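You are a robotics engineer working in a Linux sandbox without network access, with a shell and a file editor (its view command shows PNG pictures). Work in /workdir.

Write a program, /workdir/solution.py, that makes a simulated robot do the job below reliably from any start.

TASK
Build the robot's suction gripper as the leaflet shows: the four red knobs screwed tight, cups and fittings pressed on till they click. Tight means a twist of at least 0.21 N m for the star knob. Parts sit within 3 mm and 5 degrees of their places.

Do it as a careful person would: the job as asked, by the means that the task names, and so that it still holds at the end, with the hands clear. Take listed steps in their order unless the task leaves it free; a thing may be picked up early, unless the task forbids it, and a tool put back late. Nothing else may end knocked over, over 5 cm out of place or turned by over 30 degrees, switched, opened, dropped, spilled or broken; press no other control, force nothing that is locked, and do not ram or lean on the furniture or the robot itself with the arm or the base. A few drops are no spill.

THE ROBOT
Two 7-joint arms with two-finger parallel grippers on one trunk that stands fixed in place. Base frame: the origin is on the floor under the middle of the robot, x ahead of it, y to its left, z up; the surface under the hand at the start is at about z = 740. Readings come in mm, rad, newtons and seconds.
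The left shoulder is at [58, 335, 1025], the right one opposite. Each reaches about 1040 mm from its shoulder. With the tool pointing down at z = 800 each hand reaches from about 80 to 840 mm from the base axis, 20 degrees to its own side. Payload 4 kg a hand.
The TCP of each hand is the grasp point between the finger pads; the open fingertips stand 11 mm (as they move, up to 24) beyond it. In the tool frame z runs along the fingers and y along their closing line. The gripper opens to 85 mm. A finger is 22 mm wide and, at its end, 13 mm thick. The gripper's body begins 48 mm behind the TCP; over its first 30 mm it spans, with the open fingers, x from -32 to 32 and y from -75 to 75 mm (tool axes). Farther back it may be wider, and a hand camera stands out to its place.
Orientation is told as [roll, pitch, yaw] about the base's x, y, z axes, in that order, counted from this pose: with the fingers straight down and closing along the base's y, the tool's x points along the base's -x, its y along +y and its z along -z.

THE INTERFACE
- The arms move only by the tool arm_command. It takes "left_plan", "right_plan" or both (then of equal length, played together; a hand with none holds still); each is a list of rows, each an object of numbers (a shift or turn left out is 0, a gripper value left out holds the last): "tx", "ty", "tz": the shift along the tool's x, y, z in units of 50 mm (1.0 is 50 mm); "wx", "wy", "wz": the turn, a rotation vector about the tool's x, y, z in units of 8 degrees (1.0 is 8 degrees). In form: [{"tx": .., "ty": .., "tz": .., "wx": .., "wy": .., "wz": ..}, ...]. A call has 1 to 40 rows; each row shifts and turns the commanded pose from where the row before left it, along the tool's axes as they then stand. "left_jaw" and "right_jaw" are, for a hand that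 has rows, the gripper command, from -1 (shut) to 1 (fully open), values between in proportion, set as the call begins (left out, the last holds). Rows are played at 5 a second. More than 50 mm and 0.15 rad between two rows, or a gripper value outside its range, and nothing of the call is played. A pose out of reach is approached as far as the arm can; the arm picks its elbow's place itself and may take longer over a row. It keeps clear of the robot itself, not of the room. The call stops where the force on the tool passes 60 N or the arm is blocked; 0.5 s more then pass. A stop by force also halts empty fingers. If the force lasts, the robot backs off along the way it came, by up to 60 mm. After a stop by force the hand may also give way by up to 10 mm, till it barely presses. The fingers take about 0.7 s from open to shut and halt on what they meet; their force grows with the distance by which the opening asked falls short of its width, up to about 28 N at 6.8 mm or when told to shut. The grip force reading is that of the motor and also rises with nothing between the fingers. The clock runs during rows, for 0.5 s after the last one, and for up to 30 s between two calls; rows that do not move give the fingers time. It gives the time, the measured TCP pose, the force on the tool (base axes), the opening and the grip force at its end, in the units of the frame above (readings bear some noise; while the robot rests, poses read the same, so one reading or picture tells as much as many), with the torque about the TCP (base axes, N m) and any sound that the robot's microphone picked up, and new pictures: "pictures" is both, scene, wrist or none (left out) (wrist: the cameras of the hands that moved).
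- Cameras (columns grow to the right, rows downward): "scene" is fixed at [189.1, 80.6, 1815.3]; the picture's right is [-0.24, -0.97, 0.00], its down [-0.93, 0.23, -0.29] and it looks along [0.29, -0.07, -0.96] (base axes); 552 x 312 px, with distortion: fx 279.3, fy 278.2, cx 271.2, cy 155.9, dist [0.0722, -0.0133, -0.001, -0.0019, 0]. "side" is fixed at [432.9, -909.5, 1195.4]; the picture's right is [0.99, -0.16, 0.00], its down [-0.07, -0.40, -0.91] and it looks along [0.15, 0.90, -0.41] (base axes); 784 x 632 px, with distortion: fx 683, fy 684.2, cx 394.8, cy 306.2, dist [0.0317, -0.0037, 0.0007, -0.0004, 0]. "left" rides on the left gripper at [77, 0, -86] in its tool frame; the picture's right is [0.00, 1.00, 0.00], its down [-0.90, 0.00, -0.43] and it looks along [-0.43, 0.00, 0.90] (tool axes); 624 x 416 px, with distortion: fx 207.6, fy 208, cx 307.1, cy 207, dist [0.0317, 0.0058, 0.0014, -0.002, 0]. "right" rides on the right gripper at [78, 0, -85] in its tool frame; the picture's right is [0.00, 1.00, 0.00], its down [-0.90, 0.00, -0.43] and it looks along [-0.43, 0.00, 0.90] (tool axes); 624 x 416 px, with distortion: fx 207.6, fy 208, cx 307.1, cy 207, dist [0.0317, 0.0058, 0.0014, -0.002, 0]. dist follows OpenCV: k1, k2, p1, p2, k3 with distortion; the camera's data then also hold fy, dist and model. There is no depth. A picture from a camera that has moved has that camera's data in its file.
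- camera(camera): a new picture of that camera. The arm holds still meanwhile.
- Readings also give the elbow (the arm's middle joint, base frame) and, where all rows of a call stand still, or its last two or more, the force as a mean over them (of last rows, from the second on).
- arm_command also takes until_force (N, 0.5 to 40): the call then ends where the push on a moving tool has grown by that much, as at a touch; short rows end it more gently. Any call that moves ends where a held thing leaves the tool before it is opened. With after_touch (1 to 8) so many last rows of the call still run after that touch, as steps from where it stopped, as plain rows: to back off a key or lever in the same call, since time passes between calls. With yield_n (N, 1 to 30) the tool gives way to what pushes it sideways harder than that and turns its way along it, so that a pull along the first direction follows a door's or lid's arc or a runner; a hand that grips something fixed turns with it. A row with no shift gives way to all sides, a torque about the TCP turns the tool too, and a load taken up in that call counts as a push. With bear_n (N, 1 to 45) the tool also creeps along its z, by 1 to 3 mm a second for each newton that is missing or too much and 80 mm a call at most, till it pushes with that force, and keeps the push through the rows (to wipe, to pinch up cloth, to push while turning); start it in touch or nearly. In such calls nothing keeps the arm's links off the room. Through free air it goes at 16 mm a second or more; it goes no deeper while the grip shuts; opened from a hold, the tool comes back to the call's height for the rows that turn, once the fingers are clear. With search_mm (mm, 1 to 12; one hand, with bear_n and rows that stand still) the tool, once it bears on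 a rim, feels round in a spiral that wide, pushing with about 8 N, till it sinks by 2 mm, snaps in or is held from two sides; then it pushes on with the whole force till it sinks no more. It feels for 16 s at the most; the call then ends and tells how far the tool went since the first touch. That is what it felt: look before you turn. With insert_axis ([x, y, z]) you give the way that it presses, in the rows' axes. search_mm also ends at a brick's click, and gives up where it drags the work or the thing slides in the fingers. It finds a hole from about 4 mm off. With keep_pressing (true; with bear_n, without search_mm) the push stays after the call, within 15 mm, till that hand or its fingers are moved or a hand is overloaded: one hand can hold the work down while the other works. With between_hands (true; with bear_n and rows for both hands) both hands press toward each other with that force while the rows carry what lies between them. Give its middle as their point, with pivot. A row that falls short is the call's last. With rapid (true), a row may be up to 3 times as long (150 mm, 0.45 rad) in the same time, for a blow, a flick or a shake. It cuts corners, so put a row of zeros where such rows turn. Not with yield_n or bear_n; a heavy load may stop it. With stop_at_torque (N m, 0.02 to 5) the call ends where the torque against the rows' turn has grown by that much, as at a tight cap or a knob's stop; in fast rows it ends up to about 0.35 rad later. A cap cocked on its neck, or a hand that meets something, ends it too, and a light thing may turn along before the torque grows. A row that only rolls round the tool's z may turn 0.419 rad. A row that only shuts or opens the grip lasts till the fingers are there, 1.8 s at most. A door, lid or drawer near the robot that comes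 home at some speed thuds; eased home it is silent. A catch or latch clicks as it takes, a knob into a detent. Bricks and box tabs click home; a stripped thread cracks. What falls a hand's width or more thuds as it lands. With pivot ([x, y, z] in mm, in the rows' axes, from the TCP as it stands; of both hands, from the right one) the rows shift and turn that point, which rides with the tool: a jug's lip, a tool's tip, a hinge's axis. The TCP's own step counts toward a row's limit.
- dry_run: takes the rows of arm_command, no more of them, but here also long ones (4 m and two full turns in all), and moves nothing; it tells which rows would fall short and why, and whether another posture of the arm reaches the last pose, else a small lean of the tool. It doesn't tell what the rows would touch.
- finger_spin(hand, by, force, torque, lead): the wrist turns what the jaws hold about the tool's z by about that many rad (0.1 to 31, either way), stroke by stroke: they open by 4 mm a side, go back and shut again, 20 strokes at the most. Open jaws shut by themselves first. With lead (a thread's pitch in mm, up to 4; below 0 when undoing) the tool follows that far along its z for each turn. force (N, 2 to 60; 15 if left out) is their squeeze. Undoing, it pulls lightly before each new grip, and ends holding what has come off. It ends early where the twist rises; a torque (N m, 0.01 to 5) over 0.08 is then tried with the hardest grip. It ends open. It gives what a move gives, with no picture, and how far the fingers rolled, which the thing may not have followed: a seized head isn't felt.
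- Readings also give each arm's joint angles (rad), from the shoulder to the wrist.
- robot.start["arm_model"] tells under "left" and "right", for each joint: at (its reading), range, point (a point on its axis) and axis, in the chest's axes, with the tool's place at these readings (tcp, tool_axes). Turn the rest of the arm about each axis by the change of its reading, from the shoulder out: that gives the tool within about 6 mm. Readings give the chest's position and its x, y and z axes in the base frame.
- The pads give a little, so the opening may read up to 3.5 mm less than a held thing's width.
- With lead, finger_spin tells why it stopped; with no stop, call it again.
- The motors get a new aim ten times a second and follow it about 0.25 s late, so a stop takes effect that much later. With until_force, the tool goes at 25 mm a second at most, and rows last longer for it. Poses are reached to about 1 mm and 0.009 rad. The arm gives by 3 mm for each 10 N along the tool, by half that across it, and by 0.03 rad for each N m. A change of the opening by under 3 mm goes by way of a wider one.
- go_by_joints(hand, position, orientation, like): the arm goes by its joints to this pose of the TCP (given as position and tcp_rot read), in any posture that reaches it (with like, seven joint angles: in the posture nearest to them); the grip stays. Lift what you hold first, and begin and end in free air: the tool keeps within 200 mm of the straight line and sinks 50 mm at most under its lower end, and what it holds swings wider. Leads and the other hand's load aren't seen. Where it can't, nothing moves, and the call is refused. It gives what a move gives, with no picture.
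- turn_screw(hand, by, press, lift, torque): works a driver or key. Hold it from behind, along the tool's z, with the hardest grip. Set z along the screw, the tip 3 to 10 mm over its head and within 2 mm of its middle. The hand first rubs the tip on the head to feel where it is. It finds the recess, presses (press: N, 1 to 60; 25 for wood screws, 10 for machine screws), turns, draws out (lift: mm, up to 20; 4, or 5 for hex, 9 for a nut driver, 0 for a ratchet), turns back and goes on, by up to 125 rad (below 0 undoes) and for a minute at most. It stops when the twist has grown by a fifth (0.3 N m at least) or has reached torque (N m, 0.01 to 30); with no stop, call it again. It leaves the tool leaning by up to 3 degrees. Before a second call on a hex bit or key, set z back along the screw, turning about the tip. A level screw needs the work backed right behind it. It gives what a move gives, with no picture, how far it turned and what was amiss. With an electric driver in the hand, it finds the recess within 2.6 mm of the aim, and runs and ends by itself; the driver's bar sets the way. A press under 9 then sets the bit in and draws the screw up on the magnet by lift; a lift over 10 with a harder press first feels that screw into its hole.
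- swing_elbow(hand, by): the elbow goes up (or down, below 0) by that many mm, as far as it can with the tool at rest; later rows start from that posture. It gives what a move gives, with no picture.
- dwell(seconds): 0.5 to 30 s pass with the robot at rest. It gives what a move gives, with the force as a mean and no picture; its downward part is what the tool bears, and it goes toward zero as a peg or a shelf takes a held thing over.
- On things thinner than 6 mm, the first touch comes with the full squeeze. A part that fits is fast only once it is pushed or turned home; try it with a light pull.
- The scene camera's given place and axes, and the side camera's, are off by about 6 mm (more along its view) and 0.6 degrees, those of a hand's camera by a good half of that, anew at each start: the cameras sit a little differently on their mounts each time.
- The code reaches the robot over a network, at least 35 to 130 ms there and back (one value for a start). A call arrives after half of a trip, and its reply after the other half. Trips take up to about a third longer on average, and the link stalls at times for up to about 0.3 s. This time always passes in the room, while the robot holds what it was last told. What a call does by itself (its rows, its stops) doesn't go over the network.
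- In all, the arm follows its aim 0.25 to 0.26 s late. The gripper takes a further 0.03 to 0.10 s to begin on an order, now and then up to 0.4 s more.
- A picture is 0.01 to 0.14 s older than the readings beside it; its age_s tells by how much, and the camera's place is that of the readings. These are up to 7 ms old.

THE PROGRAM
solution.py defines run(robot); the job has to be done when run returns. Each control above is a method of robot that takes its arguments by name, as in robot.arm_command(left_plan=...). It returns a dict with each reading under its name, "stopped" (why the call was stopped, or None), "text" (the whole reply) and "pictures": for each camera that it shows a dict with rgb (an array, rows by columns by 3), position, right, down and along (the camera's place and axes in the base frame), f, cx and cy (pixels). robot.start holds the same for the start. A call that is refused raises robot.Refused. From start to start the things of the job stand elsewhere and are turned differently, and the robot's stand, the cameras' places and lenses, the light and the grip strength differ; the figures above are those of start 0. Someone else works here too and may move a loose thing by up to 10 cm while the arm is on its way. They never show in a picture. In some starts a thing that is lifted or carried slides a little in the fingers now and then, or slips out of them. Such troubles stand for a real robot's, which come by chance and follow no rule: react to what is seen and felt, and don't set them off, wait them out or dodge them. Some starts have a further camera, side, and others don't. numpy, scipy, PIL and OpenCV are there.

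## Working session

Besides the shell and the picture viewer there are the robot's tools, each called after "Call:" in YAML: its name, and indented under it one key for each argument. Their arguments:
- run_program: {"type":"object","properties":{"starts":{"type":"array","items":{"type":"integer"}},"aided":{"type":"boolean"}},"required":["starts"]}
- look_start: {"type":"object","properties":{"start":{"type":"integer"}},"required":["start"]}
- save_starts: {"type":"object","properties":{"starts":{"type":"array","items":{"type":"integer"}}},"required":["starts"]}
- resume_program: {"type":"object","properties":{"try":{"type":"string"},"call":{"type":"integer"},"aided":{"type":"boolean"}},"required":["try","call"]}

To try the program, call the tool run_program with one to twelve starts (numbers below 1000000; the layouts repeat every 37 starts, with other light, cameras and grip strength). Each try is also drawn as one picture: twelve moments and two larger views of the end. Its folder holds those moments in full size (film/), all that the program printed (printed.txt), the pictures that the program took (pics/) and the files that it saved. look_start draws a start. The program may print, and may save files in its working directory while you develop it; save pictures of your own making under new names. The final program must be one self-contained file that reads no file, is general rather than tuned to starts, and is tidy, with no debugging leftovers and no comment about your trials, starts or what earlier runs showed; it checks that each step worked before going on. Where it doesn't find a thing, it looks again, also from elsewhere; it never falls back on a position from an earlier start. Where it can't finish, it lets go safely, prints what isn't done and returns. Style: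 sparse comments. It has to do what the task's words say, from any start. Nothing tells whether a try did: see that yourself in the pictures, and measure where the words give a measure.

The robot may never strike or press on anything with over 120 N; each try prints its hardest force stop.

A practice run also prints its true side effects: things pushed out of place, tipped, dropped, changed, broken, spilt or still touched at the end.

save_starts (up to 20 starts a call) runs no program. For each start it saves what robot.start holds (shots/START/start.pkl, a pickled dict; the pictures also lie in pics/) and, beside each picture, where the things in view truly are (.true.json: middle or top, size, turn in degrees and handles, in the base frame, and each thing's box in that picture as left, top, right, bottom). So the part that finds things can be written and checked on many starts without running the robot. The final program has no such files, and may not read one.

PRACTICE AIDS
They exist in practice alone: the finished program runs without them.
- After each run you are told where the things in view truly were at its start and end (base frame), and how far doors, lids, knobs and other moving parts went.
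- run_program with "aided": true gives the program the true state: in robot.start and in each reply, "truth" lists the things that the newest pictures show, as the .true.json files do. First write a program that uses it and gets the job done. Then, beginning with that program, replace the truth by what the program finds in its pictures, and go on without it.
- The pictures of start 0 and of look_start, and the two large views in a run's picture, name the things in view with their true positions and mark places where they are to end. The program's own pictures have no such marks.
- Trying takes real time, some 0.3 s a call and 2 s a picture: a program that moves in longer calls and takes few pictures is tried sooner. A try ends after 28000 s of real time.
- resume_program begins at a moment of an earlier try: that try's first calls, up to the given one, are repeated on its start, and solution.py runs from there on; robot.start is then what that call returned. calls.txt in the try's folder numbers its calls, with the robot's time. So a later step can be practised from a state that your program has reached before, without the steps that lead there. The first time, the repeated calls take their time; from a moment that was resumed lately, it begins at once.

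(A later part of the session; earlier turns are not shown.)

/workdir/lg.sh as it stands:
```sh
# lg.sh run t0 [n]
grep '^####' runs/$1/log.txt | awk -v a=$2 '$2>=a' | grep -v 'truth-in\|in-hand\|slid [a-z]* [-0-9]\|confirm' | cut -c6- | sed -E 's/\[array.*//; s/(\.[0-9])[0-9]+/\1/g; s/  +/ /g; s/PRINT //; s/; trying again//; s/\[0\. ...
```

Call:
run_program:
  starts: [254,223,226,227,228,229,230,231,232,233,234,235]
  aided: true

```text
start 254: the program ran to its end; ended at 1412 s after 678 calls; force stops 0; side effects: none; picture: runs/038_start254/film.png
truly, at the start (base frame, mm): gripper boom middle [665.0, 138.0, 755.0], turned 30.0 degrees; gripper boom middle [472.0, 302.0, 755.0], turned -72.0 degrees; gripper boom middle [585.0, 248.0, 755.0], turned -180.0 degrees; gripper boom middle [737.0, 334.0, 755.0], turned 107.0 degrees; star knob middle [760.0, 228.0, 750.0], turned -1.0 degrees; bellows cup middle [699.0, -188.0, 755.0], turned -106.0 degrees; star knob middle [492.0, 172.0, 750.0], turned -15.0 degrees; bellows cup middle [607.0, -454.0, 755.0], turned 153.0 degrees; star knob middle [489.0, -45.0, 750.0], turned -170.0 degrees; bellows cup middle [594.0, -253.0, 755.0], turned -126.0 degrees; star knob middle [475.0, 34.0, 750.0], turned 162.0 degrees; bellows cup middle [468.0, -514.0, 755.0], turned 172.0 degrees; vacuum filter middle [751.0, -355.0, 761.0], turned 114.0 degrees; vacuum ejector middle [515.0, -190.0, 760.0], turned -157.0 degrees; exhaust silencer middle [820.0, -314.0, 759.0], turned 149.0 degrees; panel sensor middle [630.0, -389.0, 763.0], turned 173.0 degrees
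truly, at the end (base frame, mm): gripper boom middle [689.0, 29.0, 815.0], turned 45.0 degrees; gripper boom middle [532.0, 29.0, 815.0], turned 135.0 degrees; gripper boom middle [689.0, -129.0, 815.0], turned -45.0 degrees; gripper boom middle [531.0, -129.0, 815.0], turned -135.0 degrees; star knob middle [663.0, 3.0, 826.0], turned 69.0 degrees; bellows cup middle [503.0, -156.0, 836.0], turned -120.0 degrees; star knob middle [557.0, 3.0, 826.0], turned 26.0 degrees; bellows cup middle [717.0, -157.0, 836.0], turned 168.0 degrees; star knob middle [663.0, -103.0, 826.0], turned -48.0 degrees; bellows cup middle [716.0, 56.0, 836.0], turned -111.0 degrees; star knob middle [557.0, -103.0, 826.0], turned -133.0 degrees; bellows cup middle [504.0, 57.0, 836.0], turned -127.0 degrees; vacuum filter middle [670.0, -50.0, 821.0], turned 175.0 degrees; vacuum ejector middle [610.0, -50.0, 821.0], turned -90.0 degrees; exhaust silencer middle [610.0, -68.0, 851.0], turned -4.0 degrees; panel sensor middle [550.0, -50.0, 824.0], turned -142.0 degrees
the ejector is not as it was; trying again.
the knob was not gripped; trying again.
The gripper is built.
real 1461 sim 1412 cpu 91

start 223: the program ran to its end; ended at 1151 s after 581 calls; force stops 0; side effects: none; picture: runs/038_start223/film.png
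truly, at the start (base frame, mm): gripper boom middle [265.0, 697.0, 755.0], turned -101.0 degrees; gripper boom middle [399.0, 555.0, 755.0], turned 48.0 degrees; gripper boom middle [583.0, 592.0, 755.0], turned 169.0 degrees; gripper boom middle [473.0, 879.0, 755.0], turned 16.0 degrees; star knob middle [484.0, 707.0, 750.0], turned 33.0 degrees; bellows cup middle [277.0, 506.0, 755.0], turned -96.0 degrees; star knob middle [227.0, 575.0, 750.0], turned 147.0 degrees; bellows cup middle [428.0, 153.0, 755.0], turned -157.0 degrees; star knob middle [280.0, 422.0, 750.0], turned -50.0 degrees; bellows cup middle [368.0, 74.0, 755.0], turned 97.0 degrees; star knob middle [530.0, 537.0, 750.0], turned 157.0 degrees; bellows cup middle [594.0, 395.0, 755.0], turned 101.0 degrees; vacuum filter middle [314.0, -77.0, 761.0], turned -4.0 degrees; vacuum ejector middle [689.0, 121.0, 760.0], turned 179.0 degrees; exhaust silencer middle [497.0, 289.0, 759.0], turned -91.0 degrees; panel sensor middle [407.0, 291.0, 763.0], turned -10.0 degrees
truly, at the end (base frame, mm): gripper boom middle [331.0, 478.0, 815.0], turned 135.0 degrees; gripper boom middle [490.0, 479.0, 815.0], turned 45.0 degrees; gripper boom middle [331.0, 321.0, 815.0], turned -135.0 degrees; gripper boom middle [489.0, 320.0, 815.0], turned -45.0 degrees; star knob middle [463.0, 453.0, 826.0], turned 114.0 degrees; bellows cup middle [303.0, 294.0, 836.0], turned -141.0 degrees; star knob middle [463.0, 347.0, 826.0], turned -149.0 degrees; bellows cup middle [517.0, 293.0, 836.0], turned -142.0 degrees; star knob middle [357.0, 347.0, 826.0], turned 88.0 degrees; bellows cup middle [303.0, 506.0, 836.0], turned 172.0 degrees; star knob middle [357.0, 453.0, 826.0], turned -140.0 degrees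; bellows cup middle [517.0, 507.0, 836.0], turned 117.0 degrees; vacuum filter middle [470.0, 400.0, 821.0], turned 116.0 degrees; vacuum ejector middle [410.0, 400.0, 821.0], turned -90.0 degrees; exhaust silencer middle [410.0, 382.0, 851.0], turned -32.0 degrees; panel sensor middle [350.0, 400.0, 824.0], turned 96.0 degrees
The gripper is built.
real 1121 sim 1151 cpu 50

start 226: the program ran to its end; ended at 1935 s after 953 calls; force stops 0; side effects: none; picture: runs/038_start226/film.png
truly, at the start (base frame, mm): gripper boom middle [577.0, 127.0, 755.0], turned 141.0 degrees; gripper boom middle [789.0, -14.0, 755.0], turned -92.0 degrees; gripper boom middle [657.0, 244.0, 755.0], turned 148.0 degrees; gripper boom middle [747.0, 107.0, 755.0], turned 11.0 degrees; star knob middle [705.0, -8.0, 750.0], turned -169.0 degrees; bellows cup middle [710.0, -455.0, 755.0], turned 3.0 degrees; star knob middle [468.0, -16.0, 750.0], turned 178.0 degrees; bellows cup middle [480.0, -415.0, 755.0], turned -151.0 degrees; star knob middle [518.0, -34.0, 750.0], turned 147.0 degrees; bellows cup middle [638.0, -359.0, 755.0], turned 114.0 degrees; star knob middle [716.0, -63.0, 750.0], turned -75.0 degrees; bellows cup middle [690.0, -294.0, 755.0], turned -78.0 degrees; vacuum filter middle [554.0, -305.0, 761.0], turned -71.0 degrees; vacuum ejector middle [537.0, -559.0, 760.0], turned -91.0 degrees; exhaust silencer middle [474.0, -111.0, 759.0], turned 99.0 degrees; panel sensor middle [734.0, -195.0, 763.0], turned 132.0 degrees
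truly, at the end (base frame, mm): gripper boom middle [689.0, 28.0, 815.0], turned 45.0 degrees; gripper boom middle [531.0, 28.0, 815.0], turned 135.0 degrees; gripper boom middle [531.0, -129.0, 815.0], turned -135.0 degrees; gripper boom middle [689.0, -129.0, 815.0], turned -45.0 degrees; star knob middle [557.0, -103.0, 826.0], turned -70.0 degrees; bellows cup middle [503.0, -157.0, 836.0], turned 33.0 degrees; star knob middle [663.0, 3.0, 826.0], turned -140.0 degrees; bellows cup middle [503.0, 56.0, 836.0], turned -106.0 degrees; star knob middle [663.0, -103.0, 826.0], turned -113.0 degrees; bellows cup middle [717.0, -156.0, 836.0], turned 152.0 degrees; star knob middle [557.0, 3.0, 826.0], turned 20.0 degrees; bellows cup middle [717.0, 56.0, 836.0], turned -63.0 degrees; vacuum filter middle [670.0, -50.0, 821.0], turned -26.0 degrees; vacuum ejector middle [610.0, -50.0, 821.0], turned -90.0 degrees; exhaust silencer middle [610.0, -68.0, 851.0], turned 176.0 degrees; panel sensor middle [550.0, -50.0, 824.0], turned 177.0 degrees
the boom did not go onto its stud; trying again.
the ejector slipped out of the fingers; trying again.
the ejector slipped out of the fingers; trying again.
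the ejector slipped out of the fingers; trying again.
the silencer slid in the fingers; trying again.
The gripper is built.
real 1947 sim 1934 cpu 172

start 227: the program ran to its end; ended at 1414 s after 694 calls; force stops 0; side effects: none; picture: runs/038_start227/film.png
truly, at the start (base frame, mm): gripper boom middle [274.0, 313.0, 755.0], turned 87.0 degrees; gripper boom middle [390.0, 331.0, 755.0], turned -36.0 degrees; gripper boom middle [416.0, 191.0, 755.0], turned 47.0 degrees; gripper boom middle [647.0, 257.0, 755.0], turned 50.0 degrees; star knob middle [264.0, 46.0, 750.0], turned 4.0 degrees; bellows cup middle [521.0, -170.0, 755.0], turned -134.0 degrees; star knob middle [301.0, 134.0, 750.0], turned -37.0 degrees; bellows cup middle [269.0, -236.0, 755.0], turned -26.0 degrees; star knob middle [310.0, -67.0, 750.0], turned -10.0 degrees; bellows cup middle [533.0, 9.0, 755.0], turned 133.0 degrees; star knob middle [533.0, 75.0, 750.0], turned -171.0 degrees; bellows cup middle [486.0, -79.0, 755.0], turned 177.0 degrees; vacuum filter middle [372.0, -349.0, 761.0], turned -46.0 degrees; vacuum ejector middle [362.0, -148.0, 760.0], turned 169.0 degrees; exhaust silencer middle [247.0, -83.0, 759.0], turned -128.0 degrees; panel sensor middle [554.0, -393.0, 763.0], turned 23.0 degrees
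truly, at the end (base frame, mm): gripper boom middle [331.0, 79.0, 815.0], turned 135.0 degrees; gripper boom middle [331.0, -79.0, 815.0], turned -135.0 degrees; gripper boom middle [488.0, 79.0, 815.0], turned 45.0 degrees; gripper boom middle [490.0, -79.0, 815.0], turned -45.0 degrees; star knob middle [463.0, 53.0, 826.0], turned 49.0 degrees; bellows cup middle [518.0, -107.0, 836.0], turned -149.0 degrees; star knob middle [357.0, 53.0, 826.0], turned 33.0 degrees; bellows cup middle [303.0, 107.0, 836.0], turned 11.0 degrees; star knob middle [463.0, -53.0, 826.0], turned 67.0 degrees; bellows cup middle [516.0, 107.0, 836.0], turned 178.0 degrees; star knob middle [357.0, -53.0, 826.0], turned -93.0 degrees; bellows cup middle [303.0, -106.0, 836.0], turned 164.0 degrees; vacuum filter middle [470.0, 0.0, 821.0], turned 15.0 degrees; vacuum ejector middle [410.0, 0.0, 821.0], turned -90.0 degrees; exhaust silencer middle [410.0, -18.0, 851.0], turned -13.0 degrees; panel sensor middle [350.0, 0.0, 824.0], turned 68.0 degrees
the silencer slid in the fingers; trying again.
the silencer slipped out of the fingers.
The gripper is built.
real 1416 sim 1414 cpu 78

start 228: the program ran to its end; ended at 1179 s after 539 calls; force stops 0; side effects: none; picture: runs/038_start228/film.png
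truly, at the start (base frame, mm): gripper boom middle [400.0, 280.0, 755.0], turned 139.0 degrees; gripper boom middle [368.0, 69.0, 755.0], turned 50.0 degrees; gripper boom middle [642.0, 172.0, 755.0], turned -73.0 degrees; gripper boom middle [706.0, 397.0, 755.0], turned 39.0 degrees; star knob middle [538.0, 302.0, 750.0], turned 77.0 degrees; bellows cup middle [477.0, -204.0, 755.0], turned 17.0 degrees; star knob middle [381.0, -37.0, 750.0], turned 70.0 degrees; bellows cup middle [571.0, -386.0, 755.0], turned 45.0 degrees; star knob middle [713.0, 187.0, 750.0], turned -62.0 degrees; bellows cup middle [554.0, -149.0, 755.0], turned 43.0 degrees; star knob middle [528.0, 354.0, 750.0], turned -37.0 degrees; bellows cup middle [466.0, -85.0, 755.0], turned 34.0 degrees; vacuum filter middle [685.0, -10.0, 761.0], turned 139.0 degrees; vacuum ejector middle [720.0, -142.0, 760.0], turned -46.0 degrees; exhaust silencer middle [401.0, -312.0, 759.0], turned -91.0 degrees; panel sensor middle [481.0, -312.0, 763.0], turned -126.0 degrees
truly, at the end (base frame, mm): gripper boom middle [431.0, 79.0, 815.0], turned 135.0 degrees; gripper boom middle [589.0, -79.0, 815.0], turned -45.0 degrees; gripper boom middle [589.0, 79.0, 815.0], turned 45.0 degrees; gripper boom middle [432.0, -79.0, 815.0], turned -135.0 degrees; star knob middle [457.0, 53.0, 826.0], turned 167.0 degrees; bellows cup middle [617.0, -106.0, 836.0], turned 17.0 degrees; star knob middle [563.0, -53.0, 826.0], turned 134.0 degrees; bellows cup middle [403.0, 107.0, 836.0], turned 105.0 degrees; star knob middle [563.0, 53.0, 826.0], turned -15.0 degrees; bellows cup middle [616.0, 107.0, 836.0], turned 103.0 degrees; star knob middle [457.0, -53.0, 826.0], turned -32.0 degrees; bellows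 cup middle [404.0, -107.0, 836.0], turned 78.0 degrees; vacuum filter middle [570.0, 0.0, 821.0], turned 169.0 degrees; vacuum ejector middle [510.0, 0.0, 821.0], turned -90.0 degrees; exhaust silencer middle [510.0, -18.0, 851.0], turned -58.0 degrees; panel sensor middle [450.0, 0.0, 824.0], turned -96.0 degrees
the ejector is not as it was; trying again.
The gripper is built.
real 1057 sim 1179 cpu 50

start 229: the program ran to its end; ended at 1245 s after 577 calls; force stops 0; side effects: none; picture: runs/038_start229/film.png
truly, at the start (base frame, mm): gripper boom middle [808.0, 334.0, 755.0], turned 49.0 degrees; gripper boom middle [717.0, 311.0, 755.0], turned 106.0 degrees; gripper boom middle [485.0, 267.0, 755.0], turned 176.0 degrees; gripper boom middle [743.0, 169.0, 755.0], turned -133.0 degrees; star knob middle [461.0, 199.0, 750.0], turned 173.0 degrees; bellows cup middle [747.0, -60.0, 755.0], turned 171.0 degrees; star knob middle [484.0, -25.0, 750.0], turned 136.0 degrees; bellows cup middle [584.0, -327.0, 755.0], turned -159.0 degrees; star knob middle [598.0, -128.0, 750.0], turned 96.0 degrees; bellows cup middle [703.0, -397.0, 755.0], turned -126.0 degrees; star knob middle [731.0, 25.0, 750.0], turned 86.0 degrees; bellows cup middle [462.0, -339.0, 755.0], turned 89.0 degrees; vacuum filter middle [679.0, -195.0, 761.0], turned 69.0 degrees; vacuum ejector middle [497.0, -204.0, 760.0], turned -151.0 degrees; exhaust silencer middle [613.0, -212.0, 759.0], turned 96.0 degrees; panel sensor middle [608.0, -268.0, 763.0], turned -152.0 degrees
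truly, at the end (base frame, mm): gripper boom middle [531.0, -80.0, 815.0], turned -135.0 degrees; gripper boom middle [689.0, -79.0, 815.0], turned -45.0 degrees; gripper boom middle [531.0, 79.0, 815.0], turned 135.0 degrees; gripper boom middle [689.0, 78.0, 815.0], turned 45.0 degrees; star knob middle [557.0, 53.0, 826.0], turned -106.0 degrees; bellows cup middle [504.0, -107.0, 836.0], turned -174.0 degrees; star knob middle [663.0, -53.0, 826.0], turned -77.0 degrees; bellows cup middle [717.0, 106.0, 836.0], turned -9.0 degrees; star knob middle [663.0, 53.0, 826.0], turned -117.0 degrees; bellows cup middle [717.0, -106.0, 836.0], turned -96.0 degrees; star knob middle [557.0, -53.0, 826.0], turned 173.0 degrees; bellows cup middle [504.0, 106.0, 836.0], turned 134.0 degrees; vacuum filter middle [670.0, 0.0, 821.0], turned 114.0 degrees; vacuum ejector middle [610.0, 0.0, 821.0], turned -89.0 degrees; exhaust silencer middle [610.0, -18.0, 851.0], turned 110.0 degrees; panel sensor middle [550.0, 0.0, 824.0], turned -122.0 degrees
the cup slid in the fingers; trying again.
The gripper is built.
real 1183 sim 1244 cpu 53

start 230: the program ran to its end; ended at 1291 s after 589 calls; force stops 0; side effects: none; picture: runs/038_start230/film.png
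truly, at the start (base frame, mm): gripper boom middle [494.0, 301.0, 755.0], turned 48.0 degrees; gripper boom middle [634.0, 319.0, 755.0], turned 3.0 degrees; gripper boom middle [732.0, 230.0, 755.0], turned -123.0 degrees; gripper boom middle [705.0, 427.0, 755.0], turned -51.0 degrees; star knob middle [474.0, -5.0, 750.0], turned 26.0 degrees; bellows cup middle [442.0, -201.0, 755.0], turned -158.0 degrees; star knob middle [602.0, 206.0, 750.0], turned 176.0 degrees; bellows cup middle [683.0, -470.0, 755.0], turned -145.0 degrees; star knob middle [396.0, 188.0, 750.0], turned -81.0 degrees; bellows cup middle [592.0, -221.0, 755.0], turned 23.0 degrees; star knob middle [558.0, 136.0, 750.0], turned 49.0 degrees; bellows cup middle [435.0, -115.0, 755.0], turned 172.0 degrees; vacuum filter middle [680.0, -373.0, 761.0], turned 30.0 degrees; vacuum ejector middle [409.0, -337.0, 760.0], turned -163.0 degrees; exhaust silencer middle [626.0, -126.0, 759.0], turned 135.0 degrees; panel sensor middle [536.0, -354.0, 763.0], turned -83.0 degrees
truly, at the end (base frame, mm): gripper boom middle [481.0, 78.0, 815.0], turned 135.0 degrees; gripper boom middle [639.0, -79.0, 815.0], turned -45.0 degrees; gripper boom middle [639.0, 79.0, 815.0], turned 45.0 degrees; gripper boom middle [481.0, -80.0, 815.0], turned -135.0 degrees; star knob middle [507.0, -53.0, 826.0], turned 44.0 degrees; bellows cup middle [453.0, 106.0, 836.0], turned -117.0 degrees; star knob middle [613.0, -53.0, 826.0], turned -127.0 degrees; bellows cup middle [667.0, -106.0, 836.0], turned -115.0 degrees; star knob middle [507.0, 53.0, 826.0], turned -1.0 degrees; bellows cup middle [667.0, 107.0, 836.0], turned -171.0 degrees; star knob middle [613.0, 53.0, 826.0], turned -177.0 degrees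; bellows cup middle [453.0, -108.0, 836.0], turned -172.0 degrees; vacuum filter middle [620.0, 0.0, 821.0], turned 90.0 degrees; vacuum ejector middle [560.0, 0.0, 821.0], turned -90.0 degrees; exhaust silencer middle [560.0, -18.0, 851.0], turned 122.0 degrees; panel sensor middle [500.0, 0.0, 824.0], turned -37.0 degrees
the cup did not click; trying again.
The gripper is built.
real 1266 sim 1291 cpu 57

start 231: the program ran to its end; ended at 1323 s after 626 calls; force stops 0; side effects: none; picture: runs/038_start231/film.png
truly, at the start (base frame, mm): gripper boom middle [501.0, 322.0, 755.0], turned 173.0 degrees; gripper boom middle [530.0, 440.0, 755.0], turned 28.0 degrees; gripper boom middle [321.0, 524.0, 755.0], turned 115.0 degrees; gripper boom middle [634.0, 367.0, 755.0], turned 88.0 degrees; star knob middle [389.0, 330.0, 750.0], turned -2.0 degrees; bellows cup middle [406.0, -110.0, 755.0], turned -80.0 degrees; star knob middle [352.0, 74.0, 750.0], turned -57.0 degrees; bellows cup middle [588.0, -81.0, 755.0], turned 93.0 degrees; star knob middle [342.0, 177.0, 750.0], turned -91.0 degrees; bellows cup middle [367.0, -14.0, 755.0], turned 79.0 degrees; star knob middle [569.0, 84.0, 750.0], turned -98.0 degrees; bellows cup middle [605.0, 159.0, 755.0], turned 115.0 degrees; vacuum filter middle [591.0, -17.0, 761.0], turned -113.0 degrees; vacuum ejector middle [316.0, -132.0, 760.0], turned -70.0 degrees; exhaust silencer middle [637.0, 67.0, 759.0], turned -73.0 degrees; panel sensor middle [586.0, -137.0, 763.0], turned -88.0 degrees
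truly, at the end (base frame, mm): gripper boom middle [538.0, 229.0, 815.0], turned 45.0 degrees; gripper boom middle [382.0, 71.0, 815.0], turned -135.0 degrees; gripper boom middle [381.0, 228.0, 815.0], turned 135.0 degrees; gripper boom middle [539.0, 70.0, 815.0], turned -45.0 degrees; star knob middle [513.0, 203.0, 826.0], turned 126.0 degrees; bellows cup middle [354.0, 43.0, 836.0], turned -79.0 degrees; star knob middle [407.0, 97.0, 826.0], turned 33.0 degrees; bellows cup middle [566.0, 43.0, 836.0], turned 98.0 degrees; star knob middle [407.0, 203.0, 826.0], turned -27.0 degrees; bellows cup middle [354.0, 256.0, 836.0], turned 109.0 degrees; star knob middle [513.0, 97.0, 826.0], turned 65.0 degrees; bellows cup middle [566.0, 257.0, 836.0], turned 131.0 degrees; vacuum filter middle [520.0, 150.0, 821.0], turned -143.0 degrees; vacuum ejector middle [460.0, 150.0, 821.0], turned -90.0 degrees; exhaust silencer middle [460.0, 132.0, 851.0], turned -72.0 degrees; panel sensor middle [400.0, 150.0, 824.0], turned -85.0 degrees
the sensor slid in the fingers; trying again.
the sensor slid in the fingers; trying again.
The gripper is built.
real 1264 sim 1323 cpu 58

start 232: the program ran to its end; ended at 2602 s after 1122 calls; force stops 0; side effects: none; picture: runs/038_start232/film.png
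truly, at the start (base frame, mm): gripper boom middle [515.0, 146.0, 755.0], turned -106.0 degrees; gripper boom middle [830.0, 276.0, 755.0], turned 115.0 degrees; gripper boom middle [535.0, 395.0, 755.0], turned -98.0 degrees; gripper boom middle [612.0, 152.0, 755.0], turned -4.0 degrees; star knob middle [746.0, 83.0, 750.0], turned -139.0 degrees; bellows cup middle [502.0, -198.0, 755.0], turned -133.0 degrees; star knob middle [439.0, 314.0, 750.0], turned 40.0 degrees; bellows cup middle [453.0, -414.0, 755.0], turned -154.0 degrees; star knob middle [512.0, 19.0, 750.0], turned -156.0 degrees; bellows cup middle [558.0, -496.0, 755.0], turned 154.0 degrees; star knob middle [695.0, 267.0, 750.0], turned 56.0 degrees; bellows cup middle [759.0, 16.0, 755.0], turned -111.0 degrees; vacuum filter middle [805.0, -202.0, 761.0], turned -30.0 degrees; vacuum ejector middle [490.0, -306.0, 760.0], turned -87.0 degrees; exhaust silencer middle [509.0, -101.0, 759.0], turned -68.0 degrees; panel sensor middle [671.0, -354.0, 763.0], turned -16.0 degrees
truly, at the end (base frame, mm): gripper boom middle [689.0, -129.0, 815.0], turned -45.0 degrees; gripper boom middle [532.0, -129.0, 815.0], turned -135.0 degrees; gripper boom middle [531.0, 28.0, 815.0], turned 136.0 degrees; gripper boom middle [690.0, 29.0, 815.0], turned 45.0 degrees; star knob middle [557.0, -103.0, 826.0], turned -67.0 degrees; bellows cup middle [504.0, -157.0, 836.0], turned 105.0 degrees; star knob middle [557.0, 3.0, 826.0], turned 103.0 degrees; bellows cup middle [717.0, -156.0, 836.0], turned -116.0 degrees; star knob middle [663.0, -103.0, 826.0], turned -59.0 degrees; bellows cup middle [503.0, 56.0, 836.0], turned -146.0 degrees; star knob middle [663.0, 3.0, 826.0], turned 127.0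 degrees; bellows cup middle [717.0, 57.0, 836.0], turned -110.0 degrees; vacuum filter middle [670.0, -50.0, 821.0], turned 16.0 degrees; vacuum ejector middle [610.0, -50.0, 821.0], turned -90.0 degrees; exhaust silencer middle [169.0, 32.0, 55.0], turned -139.0 degrees; panel sensor middle [671.0, -354.0, 763.0], turned -16.0 degrees
the cup was not gripped; trying again.
the silencer slipped out of the fingers; trying again.
no silencer was found; trying again.
no silencer was found; trying again.
no silencer was found; trying again.
no silencer was found; trying again.
no silencer was found; trying again.
    ^^^^^^^^^^^^^^^^^^^^^^^^^^^^^^^
SystemError: time limit

real 2551 sim 2602 cpu 335

start 233: the program ran to its end; ended at 1407 s after 646 calls; force stops 0; side effects: none; picture: runs/038_start233/film.png
truly, at the start (base frame, mm): gripper boom middle [351.0, 307.0, 755.0], turned -49.0 degrees; gripper boom middle [660.0, 61.0, 755.0], turned -124.0 degrees; gripper boom middle [375.0, 10.0, 755.0], turned -91.0 degrees; gripper boom middle [482.0, 377.0, 755.0], turned 97.0 degrees; star knob middle [495.0, 51.0, 750.0], turned 27.0 degrees; bellows cup middle [636.0, -450.0, 755.0], turned 24.0 degrees; star knob middle [582.0, 188.0, 750.0], turned -41.0 degrees; bellows cup middle [691.0, -82.0, 755.0], turned -4.0 degrees; star knob middle [472.0, 191.0, 750.0], turned -180.0 degrees; bellows cup middle [565.0, -236.0, 755.0], turned 89.0 degrees; star knob middle [411.0, -115.0, 750.0], turned 67.0 degrees; bellows cup middle [439.0, -42.0, 755.0], turned -100.0 degrees; vacuum filter middle [459.0, -452.0, 761.0], turned 20.0 degrees; vacuum ejector middle [398.0, -529.0, 760.0], turned -145.0 degrees; exhaust silencer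 middle [512.0, -550.0, 759.0], turned -78.0 degrees; panel sensor middle [346.0, -191.0, 763.0], turned -77.0 degrees
truly, at the end (base frame, mm): gripper boom middle [590.0, -179.0, 815.0], turned -45.0 degrees; gripper boom middle [588.0, -21.0, 815.0], turned 45.0 degrees; gripper boom middle [431.0, -179.0, 815.0], turned -135.0 degrees; gripper boom middle [431.0, -21.0, 815.0], turned 135.0 degrees; star knob middle [563.0, -47.0, 826.0], turned 174.0 degrees; bellows cup middle [404.0, -207.0, 836.0], turned 54.0 degrees; star knob middle [563.0, -153.0, 826.0], turned 23.0 degrees; bellows cup middle [616.0, 7.0, 836.0], turned 11.0 degrees; star knob middle [457.0, -47.0, 826.0], turned -126.0 degrees; bellows cup middle [617.0, -207.0, 836.0], turned 29.0 degrees; star knob middle [457.0, -153.0, 826.0], turned 145.0 degrees; bellows cup middle [403.0, 6.0, 836.0], turned 166.0 degrees; vacuum filter middle [570.0, -100.0, 821.0], turned 81.0 degrees; vacuum ejector middle [510.0, -100.0, 821.0], turned -90.0 degrees; exhaust silencer middle [510.0, -118.0, 851.0], turned -24.0 degrees; panel sensor middle [450.0, -100.0, 824.0], turned -62.0 degrees
the filter slid in the fingers; trying again.
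the filter slid in the fingers; trying again.
the ejector is not as it was; trying again.
The gripper is built.
real 1435 sim 1407 cpu 76

start 234: the program ran to its end; ended at 1138 s after 522 calls; force stops 0; side effects: none; picture: runs/038_start234/film.png
truly, at the start (base frame, mm): gripper boom middle [630.0, 108.0, 755.0], turned -51.0 degrees; gripper boom middle [515.0, 68.0, 755.0], turned -36.0 degrees; gripper boom middle [512.0, 294.0, 755.0], turned -132.0 degrees; gripper boom middle [676.0, 242.0, 755.0], turned -53.0 degrees; star knob middle [424.0, 286.0, 750.0], turned -155.0 degrees; bellows cup middle [637.0, -253.0, 755.0], turned -24.0 degrees; star knob middle [534.0, 181.0, 750.0], turned 78.0 degrees; bellows cup middle [747.0, -135.0, 755.0], turned -37.0 degrees; star knob middle [761.0, 230.0, 750.0], turned 68.0 degrees; bellows cup middle [435.0, -52.0, 755.0], turned 130.0 degrees; star knob middle [399.0, 131.0, 750.0], turned -13.0 degrees; bellows cup middle [751.0, 28.0, 755.0], turned 46.0 degrees; vacuum filter middle [620.0, -194.0, 761.0], turned -99.0 degrees; vacuum ejector middle [465.0, -265.0, 760.0], turned -163.0 degrees; exhaust silencer middle [747.0, -312.0, 759.0], turned -48.0 degrees; panel sensor middle [419.0, -423.0, 763.0], turned 79.0 degrees
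truly, at the end (base frame, mm): gripper boom middle [639.0, 29.0, 815.0], turned 45.0 degrees; gripper boom middle [481.0, -129.0, 815.0], turned -135.0 degrees; gripper boom middle [481.0, 29.0, 815.0], turned 135.0 degrees; gripper boom middle [639.0, -129.0, 815.0], turned -44.0 degrees; star knob middle [507.0, 3.0, 826.0], turned -64.0 degrees; bellows cup middle [454.0, -157.0, 836.0], turned 52.0 degrees; star knob middle [613.0, 3.0, 826.0], turned 169.0 degrees; bellows cup middle [667.0, -156.0, 836.0], turned -37.0 degrees; star knob middle [507.0, -103.0, 826.0], turned 94.0 degrees; bellows cup middle [454.0, 56.0, 836.0], turned -170.0 degrees; star knob middle [613.0, -103.0, 826.0], turned 3.0 degrees; bellows cup middle [667.0, 56.0, 836.0], turned 107.0 degrees; vacuum filter middle [620.0, -50.0, 821.0], turned -113.0 degrees; vacuum ejector middle [560.0, -50.0, 821.0], turned -90.0 degrees; exhaust silencer middle [560.0, -68.0, 851.0], turned -31.0 degrees; panel sensor middle [500.0, -50.0, 824.0], turned 125.0 degrees
The gripper is built.
real 1070 sim 1138 cpu 47

start 235: the program ran to its end; ended at 1493 s after 727 calls; force stops 0; side effects: none; picture: runs/038_start235/film.png
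truly, at the start (base frame, mm): gripper boom middle [710.0, 385.0, 755.0], turned 101.0 degrees; gripper boom middle [552.0, 118.0, 755.0], turned -165.0 degrees; gripper boom middle [867.0, 248.0, 755.0], turned 36.0 degrees; gripper boom middle [705.0, 157.0, 755.0], turned 129.0 degrees; star knob middle [552.0, 327.0, 750.0], turned -12.0 degrees; bellows cup middle [501.0, -43.0, 755.0], turned -134.0 degrees; star knob middle [461.0, 364.0, 750.0], turned 152.0 degrees; bellows cup middle [708.0, -106.0, 755.0], turned -49.0 degrees; star knob middle [430.0, 77.0, 750.0], turned 151.0 degrees; bellows cup middle [567.0, -225.0, 755.0], turned -137.0 degrees; star knob middle [551.0, 208.0, 750.0], turned 122.0 degrees; bellows cup middle [781.0, -38.0, 755.0], turned -4.0 degrees; vacuum filter middle [441.0, -394.0, 761.0], turned 138.0 degrees; vacuum ejector middle [770.0, -167.0, 760.0], turned -178.0 degrees; exhaust silencer middle [706.0, -287.0, 759.0], turned -1.0 degrees; panel sensor middle [527.0, -444.0, 763.0], turned 46.0 degrees
truly, at the end (base frame, mm): gripper boom middle [531.0, -79.0, 815.0], turned -135.0 degrees; gripper boom middle [531.0, 80.0, 815.0], turned 135.0 degrees; gripper boom middle [690.0, -80.0, 815.0], turned -45.0 degrees; gripper boom middle [689.0, 79.0, 815.0], turned 45.0 degrees; star knob middle [557.0, 53.0, 826.0], turned 73.0 degrees; bellows cup middle [503.0, -107.0, 836.0], turned -84.0 degrees; star knob middle [557.0, -53.0, 826.0], turned -134.0 degrees; bellows cup middle [503.0, 107.0, 836.0], turned -5.0 degrees; star knob middle [663.0, -53.0, 826.0], turned -120.0 degrees; bellows cup middle [717.0, -107.0, 836.0], turned -122.0 degrees; star knob middle [663.0, 53.0, 826.0], turned 180.0 degrees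; bellows cup middle [716.0, 106.0, 836.0], turned 11.0 degrees; vacuum filter middle [670.0, 0.0, 821.0], turned -162.0 degrees; vacuum ejector middle [610.0, 0.0, 821.0], turned -90.0 degrees; exhaust silencer middle [610.0, -18.0, 851.0], turned 32.0 degrees; panel sensor middle [550.0, 0.0, 824.0], turned 91.0 degrees
the cup was not gripped; trying again.
the filter is not as it was; trying again.
the ejector slid in the fingers; trying again.
The gripper is built.
real 1439 sim 1493 cpu 82
```

```bash
cd /workdir; sh lg.sh 038_start232 1000 70 | tail -50; cat seg.sh; cat s1a.txt s1b.txt | cut -c1-220 | grep -v ' ok ' ; cat s1a.txt s1b.txt | wc -l;  cat s1a.txt s1b.txt | awk '{print $1,$3}' | sort -k2 -n -r | head -5
```

```text
1110 press [1.0 -0.2 -0.3] 1
1115 mounted cup 0.9 1.0
1115 > cup [-51.2 -446.2 15.] blocked 0
1118 pick cup right cost 0.0 lean 0 
1138 touch [-0.1 0.9 8.7] [-0.9 -0.7 -0.1]
1142 press [-0.9 -0.2 -0.5] 1
1146 mounted cup 0.9 1.0
1146 > cup [-10.6 300.1 15.] blocked 0
1156 pick cup left cost 0.0 lean 0 
1168 cup was not gripped.
1176 forget cup [-10.5 299.6 15.]
1183 found cup [-54.1 280.8 15.] 1.5
1191 settle cup 3325.4 3325.4 3370.7 [0. 0. -1.] [0.0 0.0 -1.] 
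1191 > cup [-54.5 279.9 15.] blocked 1
1199 pick cup left cost 2.9 lean 30 
1233 settle cup 2341.0 2341.0 2728.7 [0. 0.8 0.5] [-0.1 0.9 0.1] 
1233 > cup [10.3 249.4 15.2] blocked 1
1238 pick cup left cost 1.4 lean 10 
1270 settle cup 3340.3 2608.7 3347.4 [0. 0. 1.] [0. -0.0 1.] 
1270 > cup [83.7 228.5 15.] blocked 0
1276 pick cup left cost 0.0 lean 0 
1296 touch [0.3 -0.7 -0.2] [0.1 -1.1 1.4]
1301 mounted cup 0.9 1.0
1301 > filter [195.0 -151.8 21.] blocked 0
1311 pick filter right cost 1.3 lean 11 
1331 touch [-0.2 -0. -0.2] [-0.5 -0.8 2.]
1335 mounted filter 0.3 0.0
1335 > ejector [-121.2 -256.5 20.5] blocked 0
1339 pick ejector right cost 3.4 lean 0 
1358 touch [0.2 -1.3 0.1] [-0.4 -2.7 -2.1]
1362 mounted ejector 0.9 1.0
1362 > silencer [-161.7 -174.7 19.] blocked 0
1366 pick silencer right cost 0.0 lean 0 
1382 forget silencer [-161.0 -174.5 19.]
1382 silencer slipped out of the fingers.
1389 found silencer [-91.8 14.8 67.9] 0.1
1397 forget silencer [-91.8 14.8 67.9]
1587 no silencer was found.
1787 no silencer was found.
1885 found silencer [-5.5 -182.2 121.9] 0.1
1894 forget silencer [-5.5 -182.2 121.9]
1905 found silencer [-35.1 -20.0 79.] 0.1
1915 forget silencer [-35.1 -20.0 79.]
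2110 no silencer was found.
2159 found silencer [-214.0 501.9 19.] 0.0
2172 forget silencer [-214.0 501.9 19.]
2361 no silencer was found.
2576 no silencer was found.
2602 ^^^^^^^^^^^^^^^^^^^^^^^^^^^^^^^
2602 real 2551 sim 2602 cpu 335
# seg.sh run t0 t1 [width]
awk -v a=$2 -v b=$3 '$1=="####"{if($2>=a&&$2<=b)print;p=0;next} /^    \|/{if(p)print;next} $1>=a&&$1<=b{p=1;print;next}{p=0}' runs/$1/log.txt | grep -v 'every row' | sed -E 's/ arm_co//; s/; the commanded pose.*//; s/the force on the tool changed by as much as was asked/TOUCH/; s/\(left hand\)|\(right hand\)//; s/, /,/g; s/ j\[[^]]*\]//' | cut -c1-${4:-170}
74
m11 126s
4 105s
m10 99s
21 91s
7 87s
```

```bash
cd /workdir; sh seg.sh 038_start232 1362 1400 200; cat q27.py | head -30; python q27.py 038_start232 1374 1378 1389 1392 1397 1403
```

```text
1362.4 r n2 {'pictures': 'wrist'} p[609.6,-37.4,892.1] r[0.0,-0.003,-1.572] F[1.0,0.9,0.9] Tz0.0 w37.9 v111
#### 1362 mounted ejector 0.92 1.00
#### 1362 step silencer silencer [-161.79 -174.77   19.  ] blocked 0
1366.4 r n16 {} p[449.1,-223.9,843.1] r[-0.007,0.002,-2.873] F[0.0,0.6,-0.3] Tz-0.01 w37.9 v112
#### 1366 pick silencer right cost 0.0 lean 0 [0. 0. 0.]
1367.6 r n1 {'right_jaw': -0.27} p[448.8,-224.1,842.8] r[-0.007,0.002,-2.873] F[0.0,-0.5,-0.1] Tz-0.01 w30.6 v112
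1368.5 r n2 {'pictures': 'wrist'} p[448.8,-224.2,842.8] r[-0.007,0.002,-2.873] F[0.7,0.1,-0.3] Tz-0.02 w30.6 v112
#### 1368 confirm silencer 0.87 1.00
1369.8 r n1 {} p[449.1,-224.8,828.5] r[0.002,0.002,-2.881] F[-0.2,0.1,0.2] Tz-0.04 w30.6 v113
1373.1 r n5 {'until_force': 6} p[449.1,-224.5,779.4] r[0.002,0.002,-2.881] F[0.2,0.5,0.3] Tz-0.01 w30.6 v113
1374.3 r n1 {'right_jaw': -1.0} p[449.1,-224.5,779.4] r[0.002,0.002,-2.881] F[1.0,0.0,0.9] Tz-0.01 w16.6 v113
1375.2 r n2 {'pictures': 'wrist'} p[449.0,-224.5,779.4] r[0.002,0.002,-2.881] F[0.0,-0.1,0.2] Tz0.0 w16.6 v113
#### 1375 in-hand silencer match 0.70 [-0.53 -0.   -0.  ] miss [-0.24  0.09  0.07]
1377.5 r n2 {'until_force': 8} p[449.0,-225.3,798.2] r[0.002,0.002,-2.881] F[-0.3,0.1,0.1] Tz-0.02 w16.6 v114
1380.3 r n16 {} p[454.0,-126.0,898.6] r[0.005,-0.004,-2.613] F[-1.2,-0.7,0.2] Tz0.01 w0.1 v114
    | heard: thud,thud
    | stopped in row 11 : the held thing left the tool
1381.5 r n1 {'right_jaw': -0.27} p[453.2,-126.4,899.0] r[0.005,-0.002,-2.613] F[0.3,-1.2,0.6] Tz0.01 w31.0 v114
#### 1382 PRINT forget silencer [-161.01 -174.57   19.  ]
#### 1382 PRINT the silencer slipped out of the fingers; trying again.
1387.1 r n21 {} p[464.0,-91.1,866.0] r[0.091,-0.689,-0.644] F[0.5,0.7,0.1] Tz0.0 w31.0 v114
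1388.4 r n1 {'right_jaw': 1.0} p[464.0,-91.0,866.0] r[0.092,-0.691,-0.646] F[-0.2,0.3,-0.3] Tz-0.01 w85.0 v114
1389.4 r n2 {'pictures': 'wrist'} p[464.0,-91.0,866.0] r[0.092,-0.691,-0.646] F[0.0,1.0,0.1] Tz0.0 w85.0 v114
#### 1389 PRINT found silencer [-91.84  14.89  67.9 ] 0.16
1396.4 r n24 {} p[528.2,-67.2,876.9] r[0.0,0.005,-2.965] F[0.3,0.7,0.6] Tz0.04 w85.0 v115
1397.4 r n2 {'pictures': 'wrist'} p[527.9,-67.1,877.1] r[0.0,0.005,-2.963] F[0.0,-0.1,-0.5] Tz-0.01 w85.0 v115
#### 1397 PRINT forget silencer [-91.84  14.89  67.9 ]
# q27.py run vN vN ... : show saved views side by side with true parts overlaid
from q7 import *
r=sys.argv[1];V,w=setup(r);out=[]
for a in sys.argv[2:]:
    i=int(a[1:]) if a[0]=='v' else vat(r,float(a));v=V[i];im=cv2.resize(v.rgb[:,:,::-1],None,fx=1,fy=1)
    for p in true_parts(r,i):
        if v.shows(p.middle):
            c=v.project(p.middle);cv2.circle(im,tuple(c.astype(int)),2,(0,255,0),-1)
    cv2.putText(im,str(i),(5,20),0,.7,(0,0,255),2);out.append(im)
while len(out)%2: out.append(out[0]*0)
cv2.imwrite('v/a.png',np.vstack([np.hstack(out[k:k+2]) for k in range(0,len(out),2)]))
```

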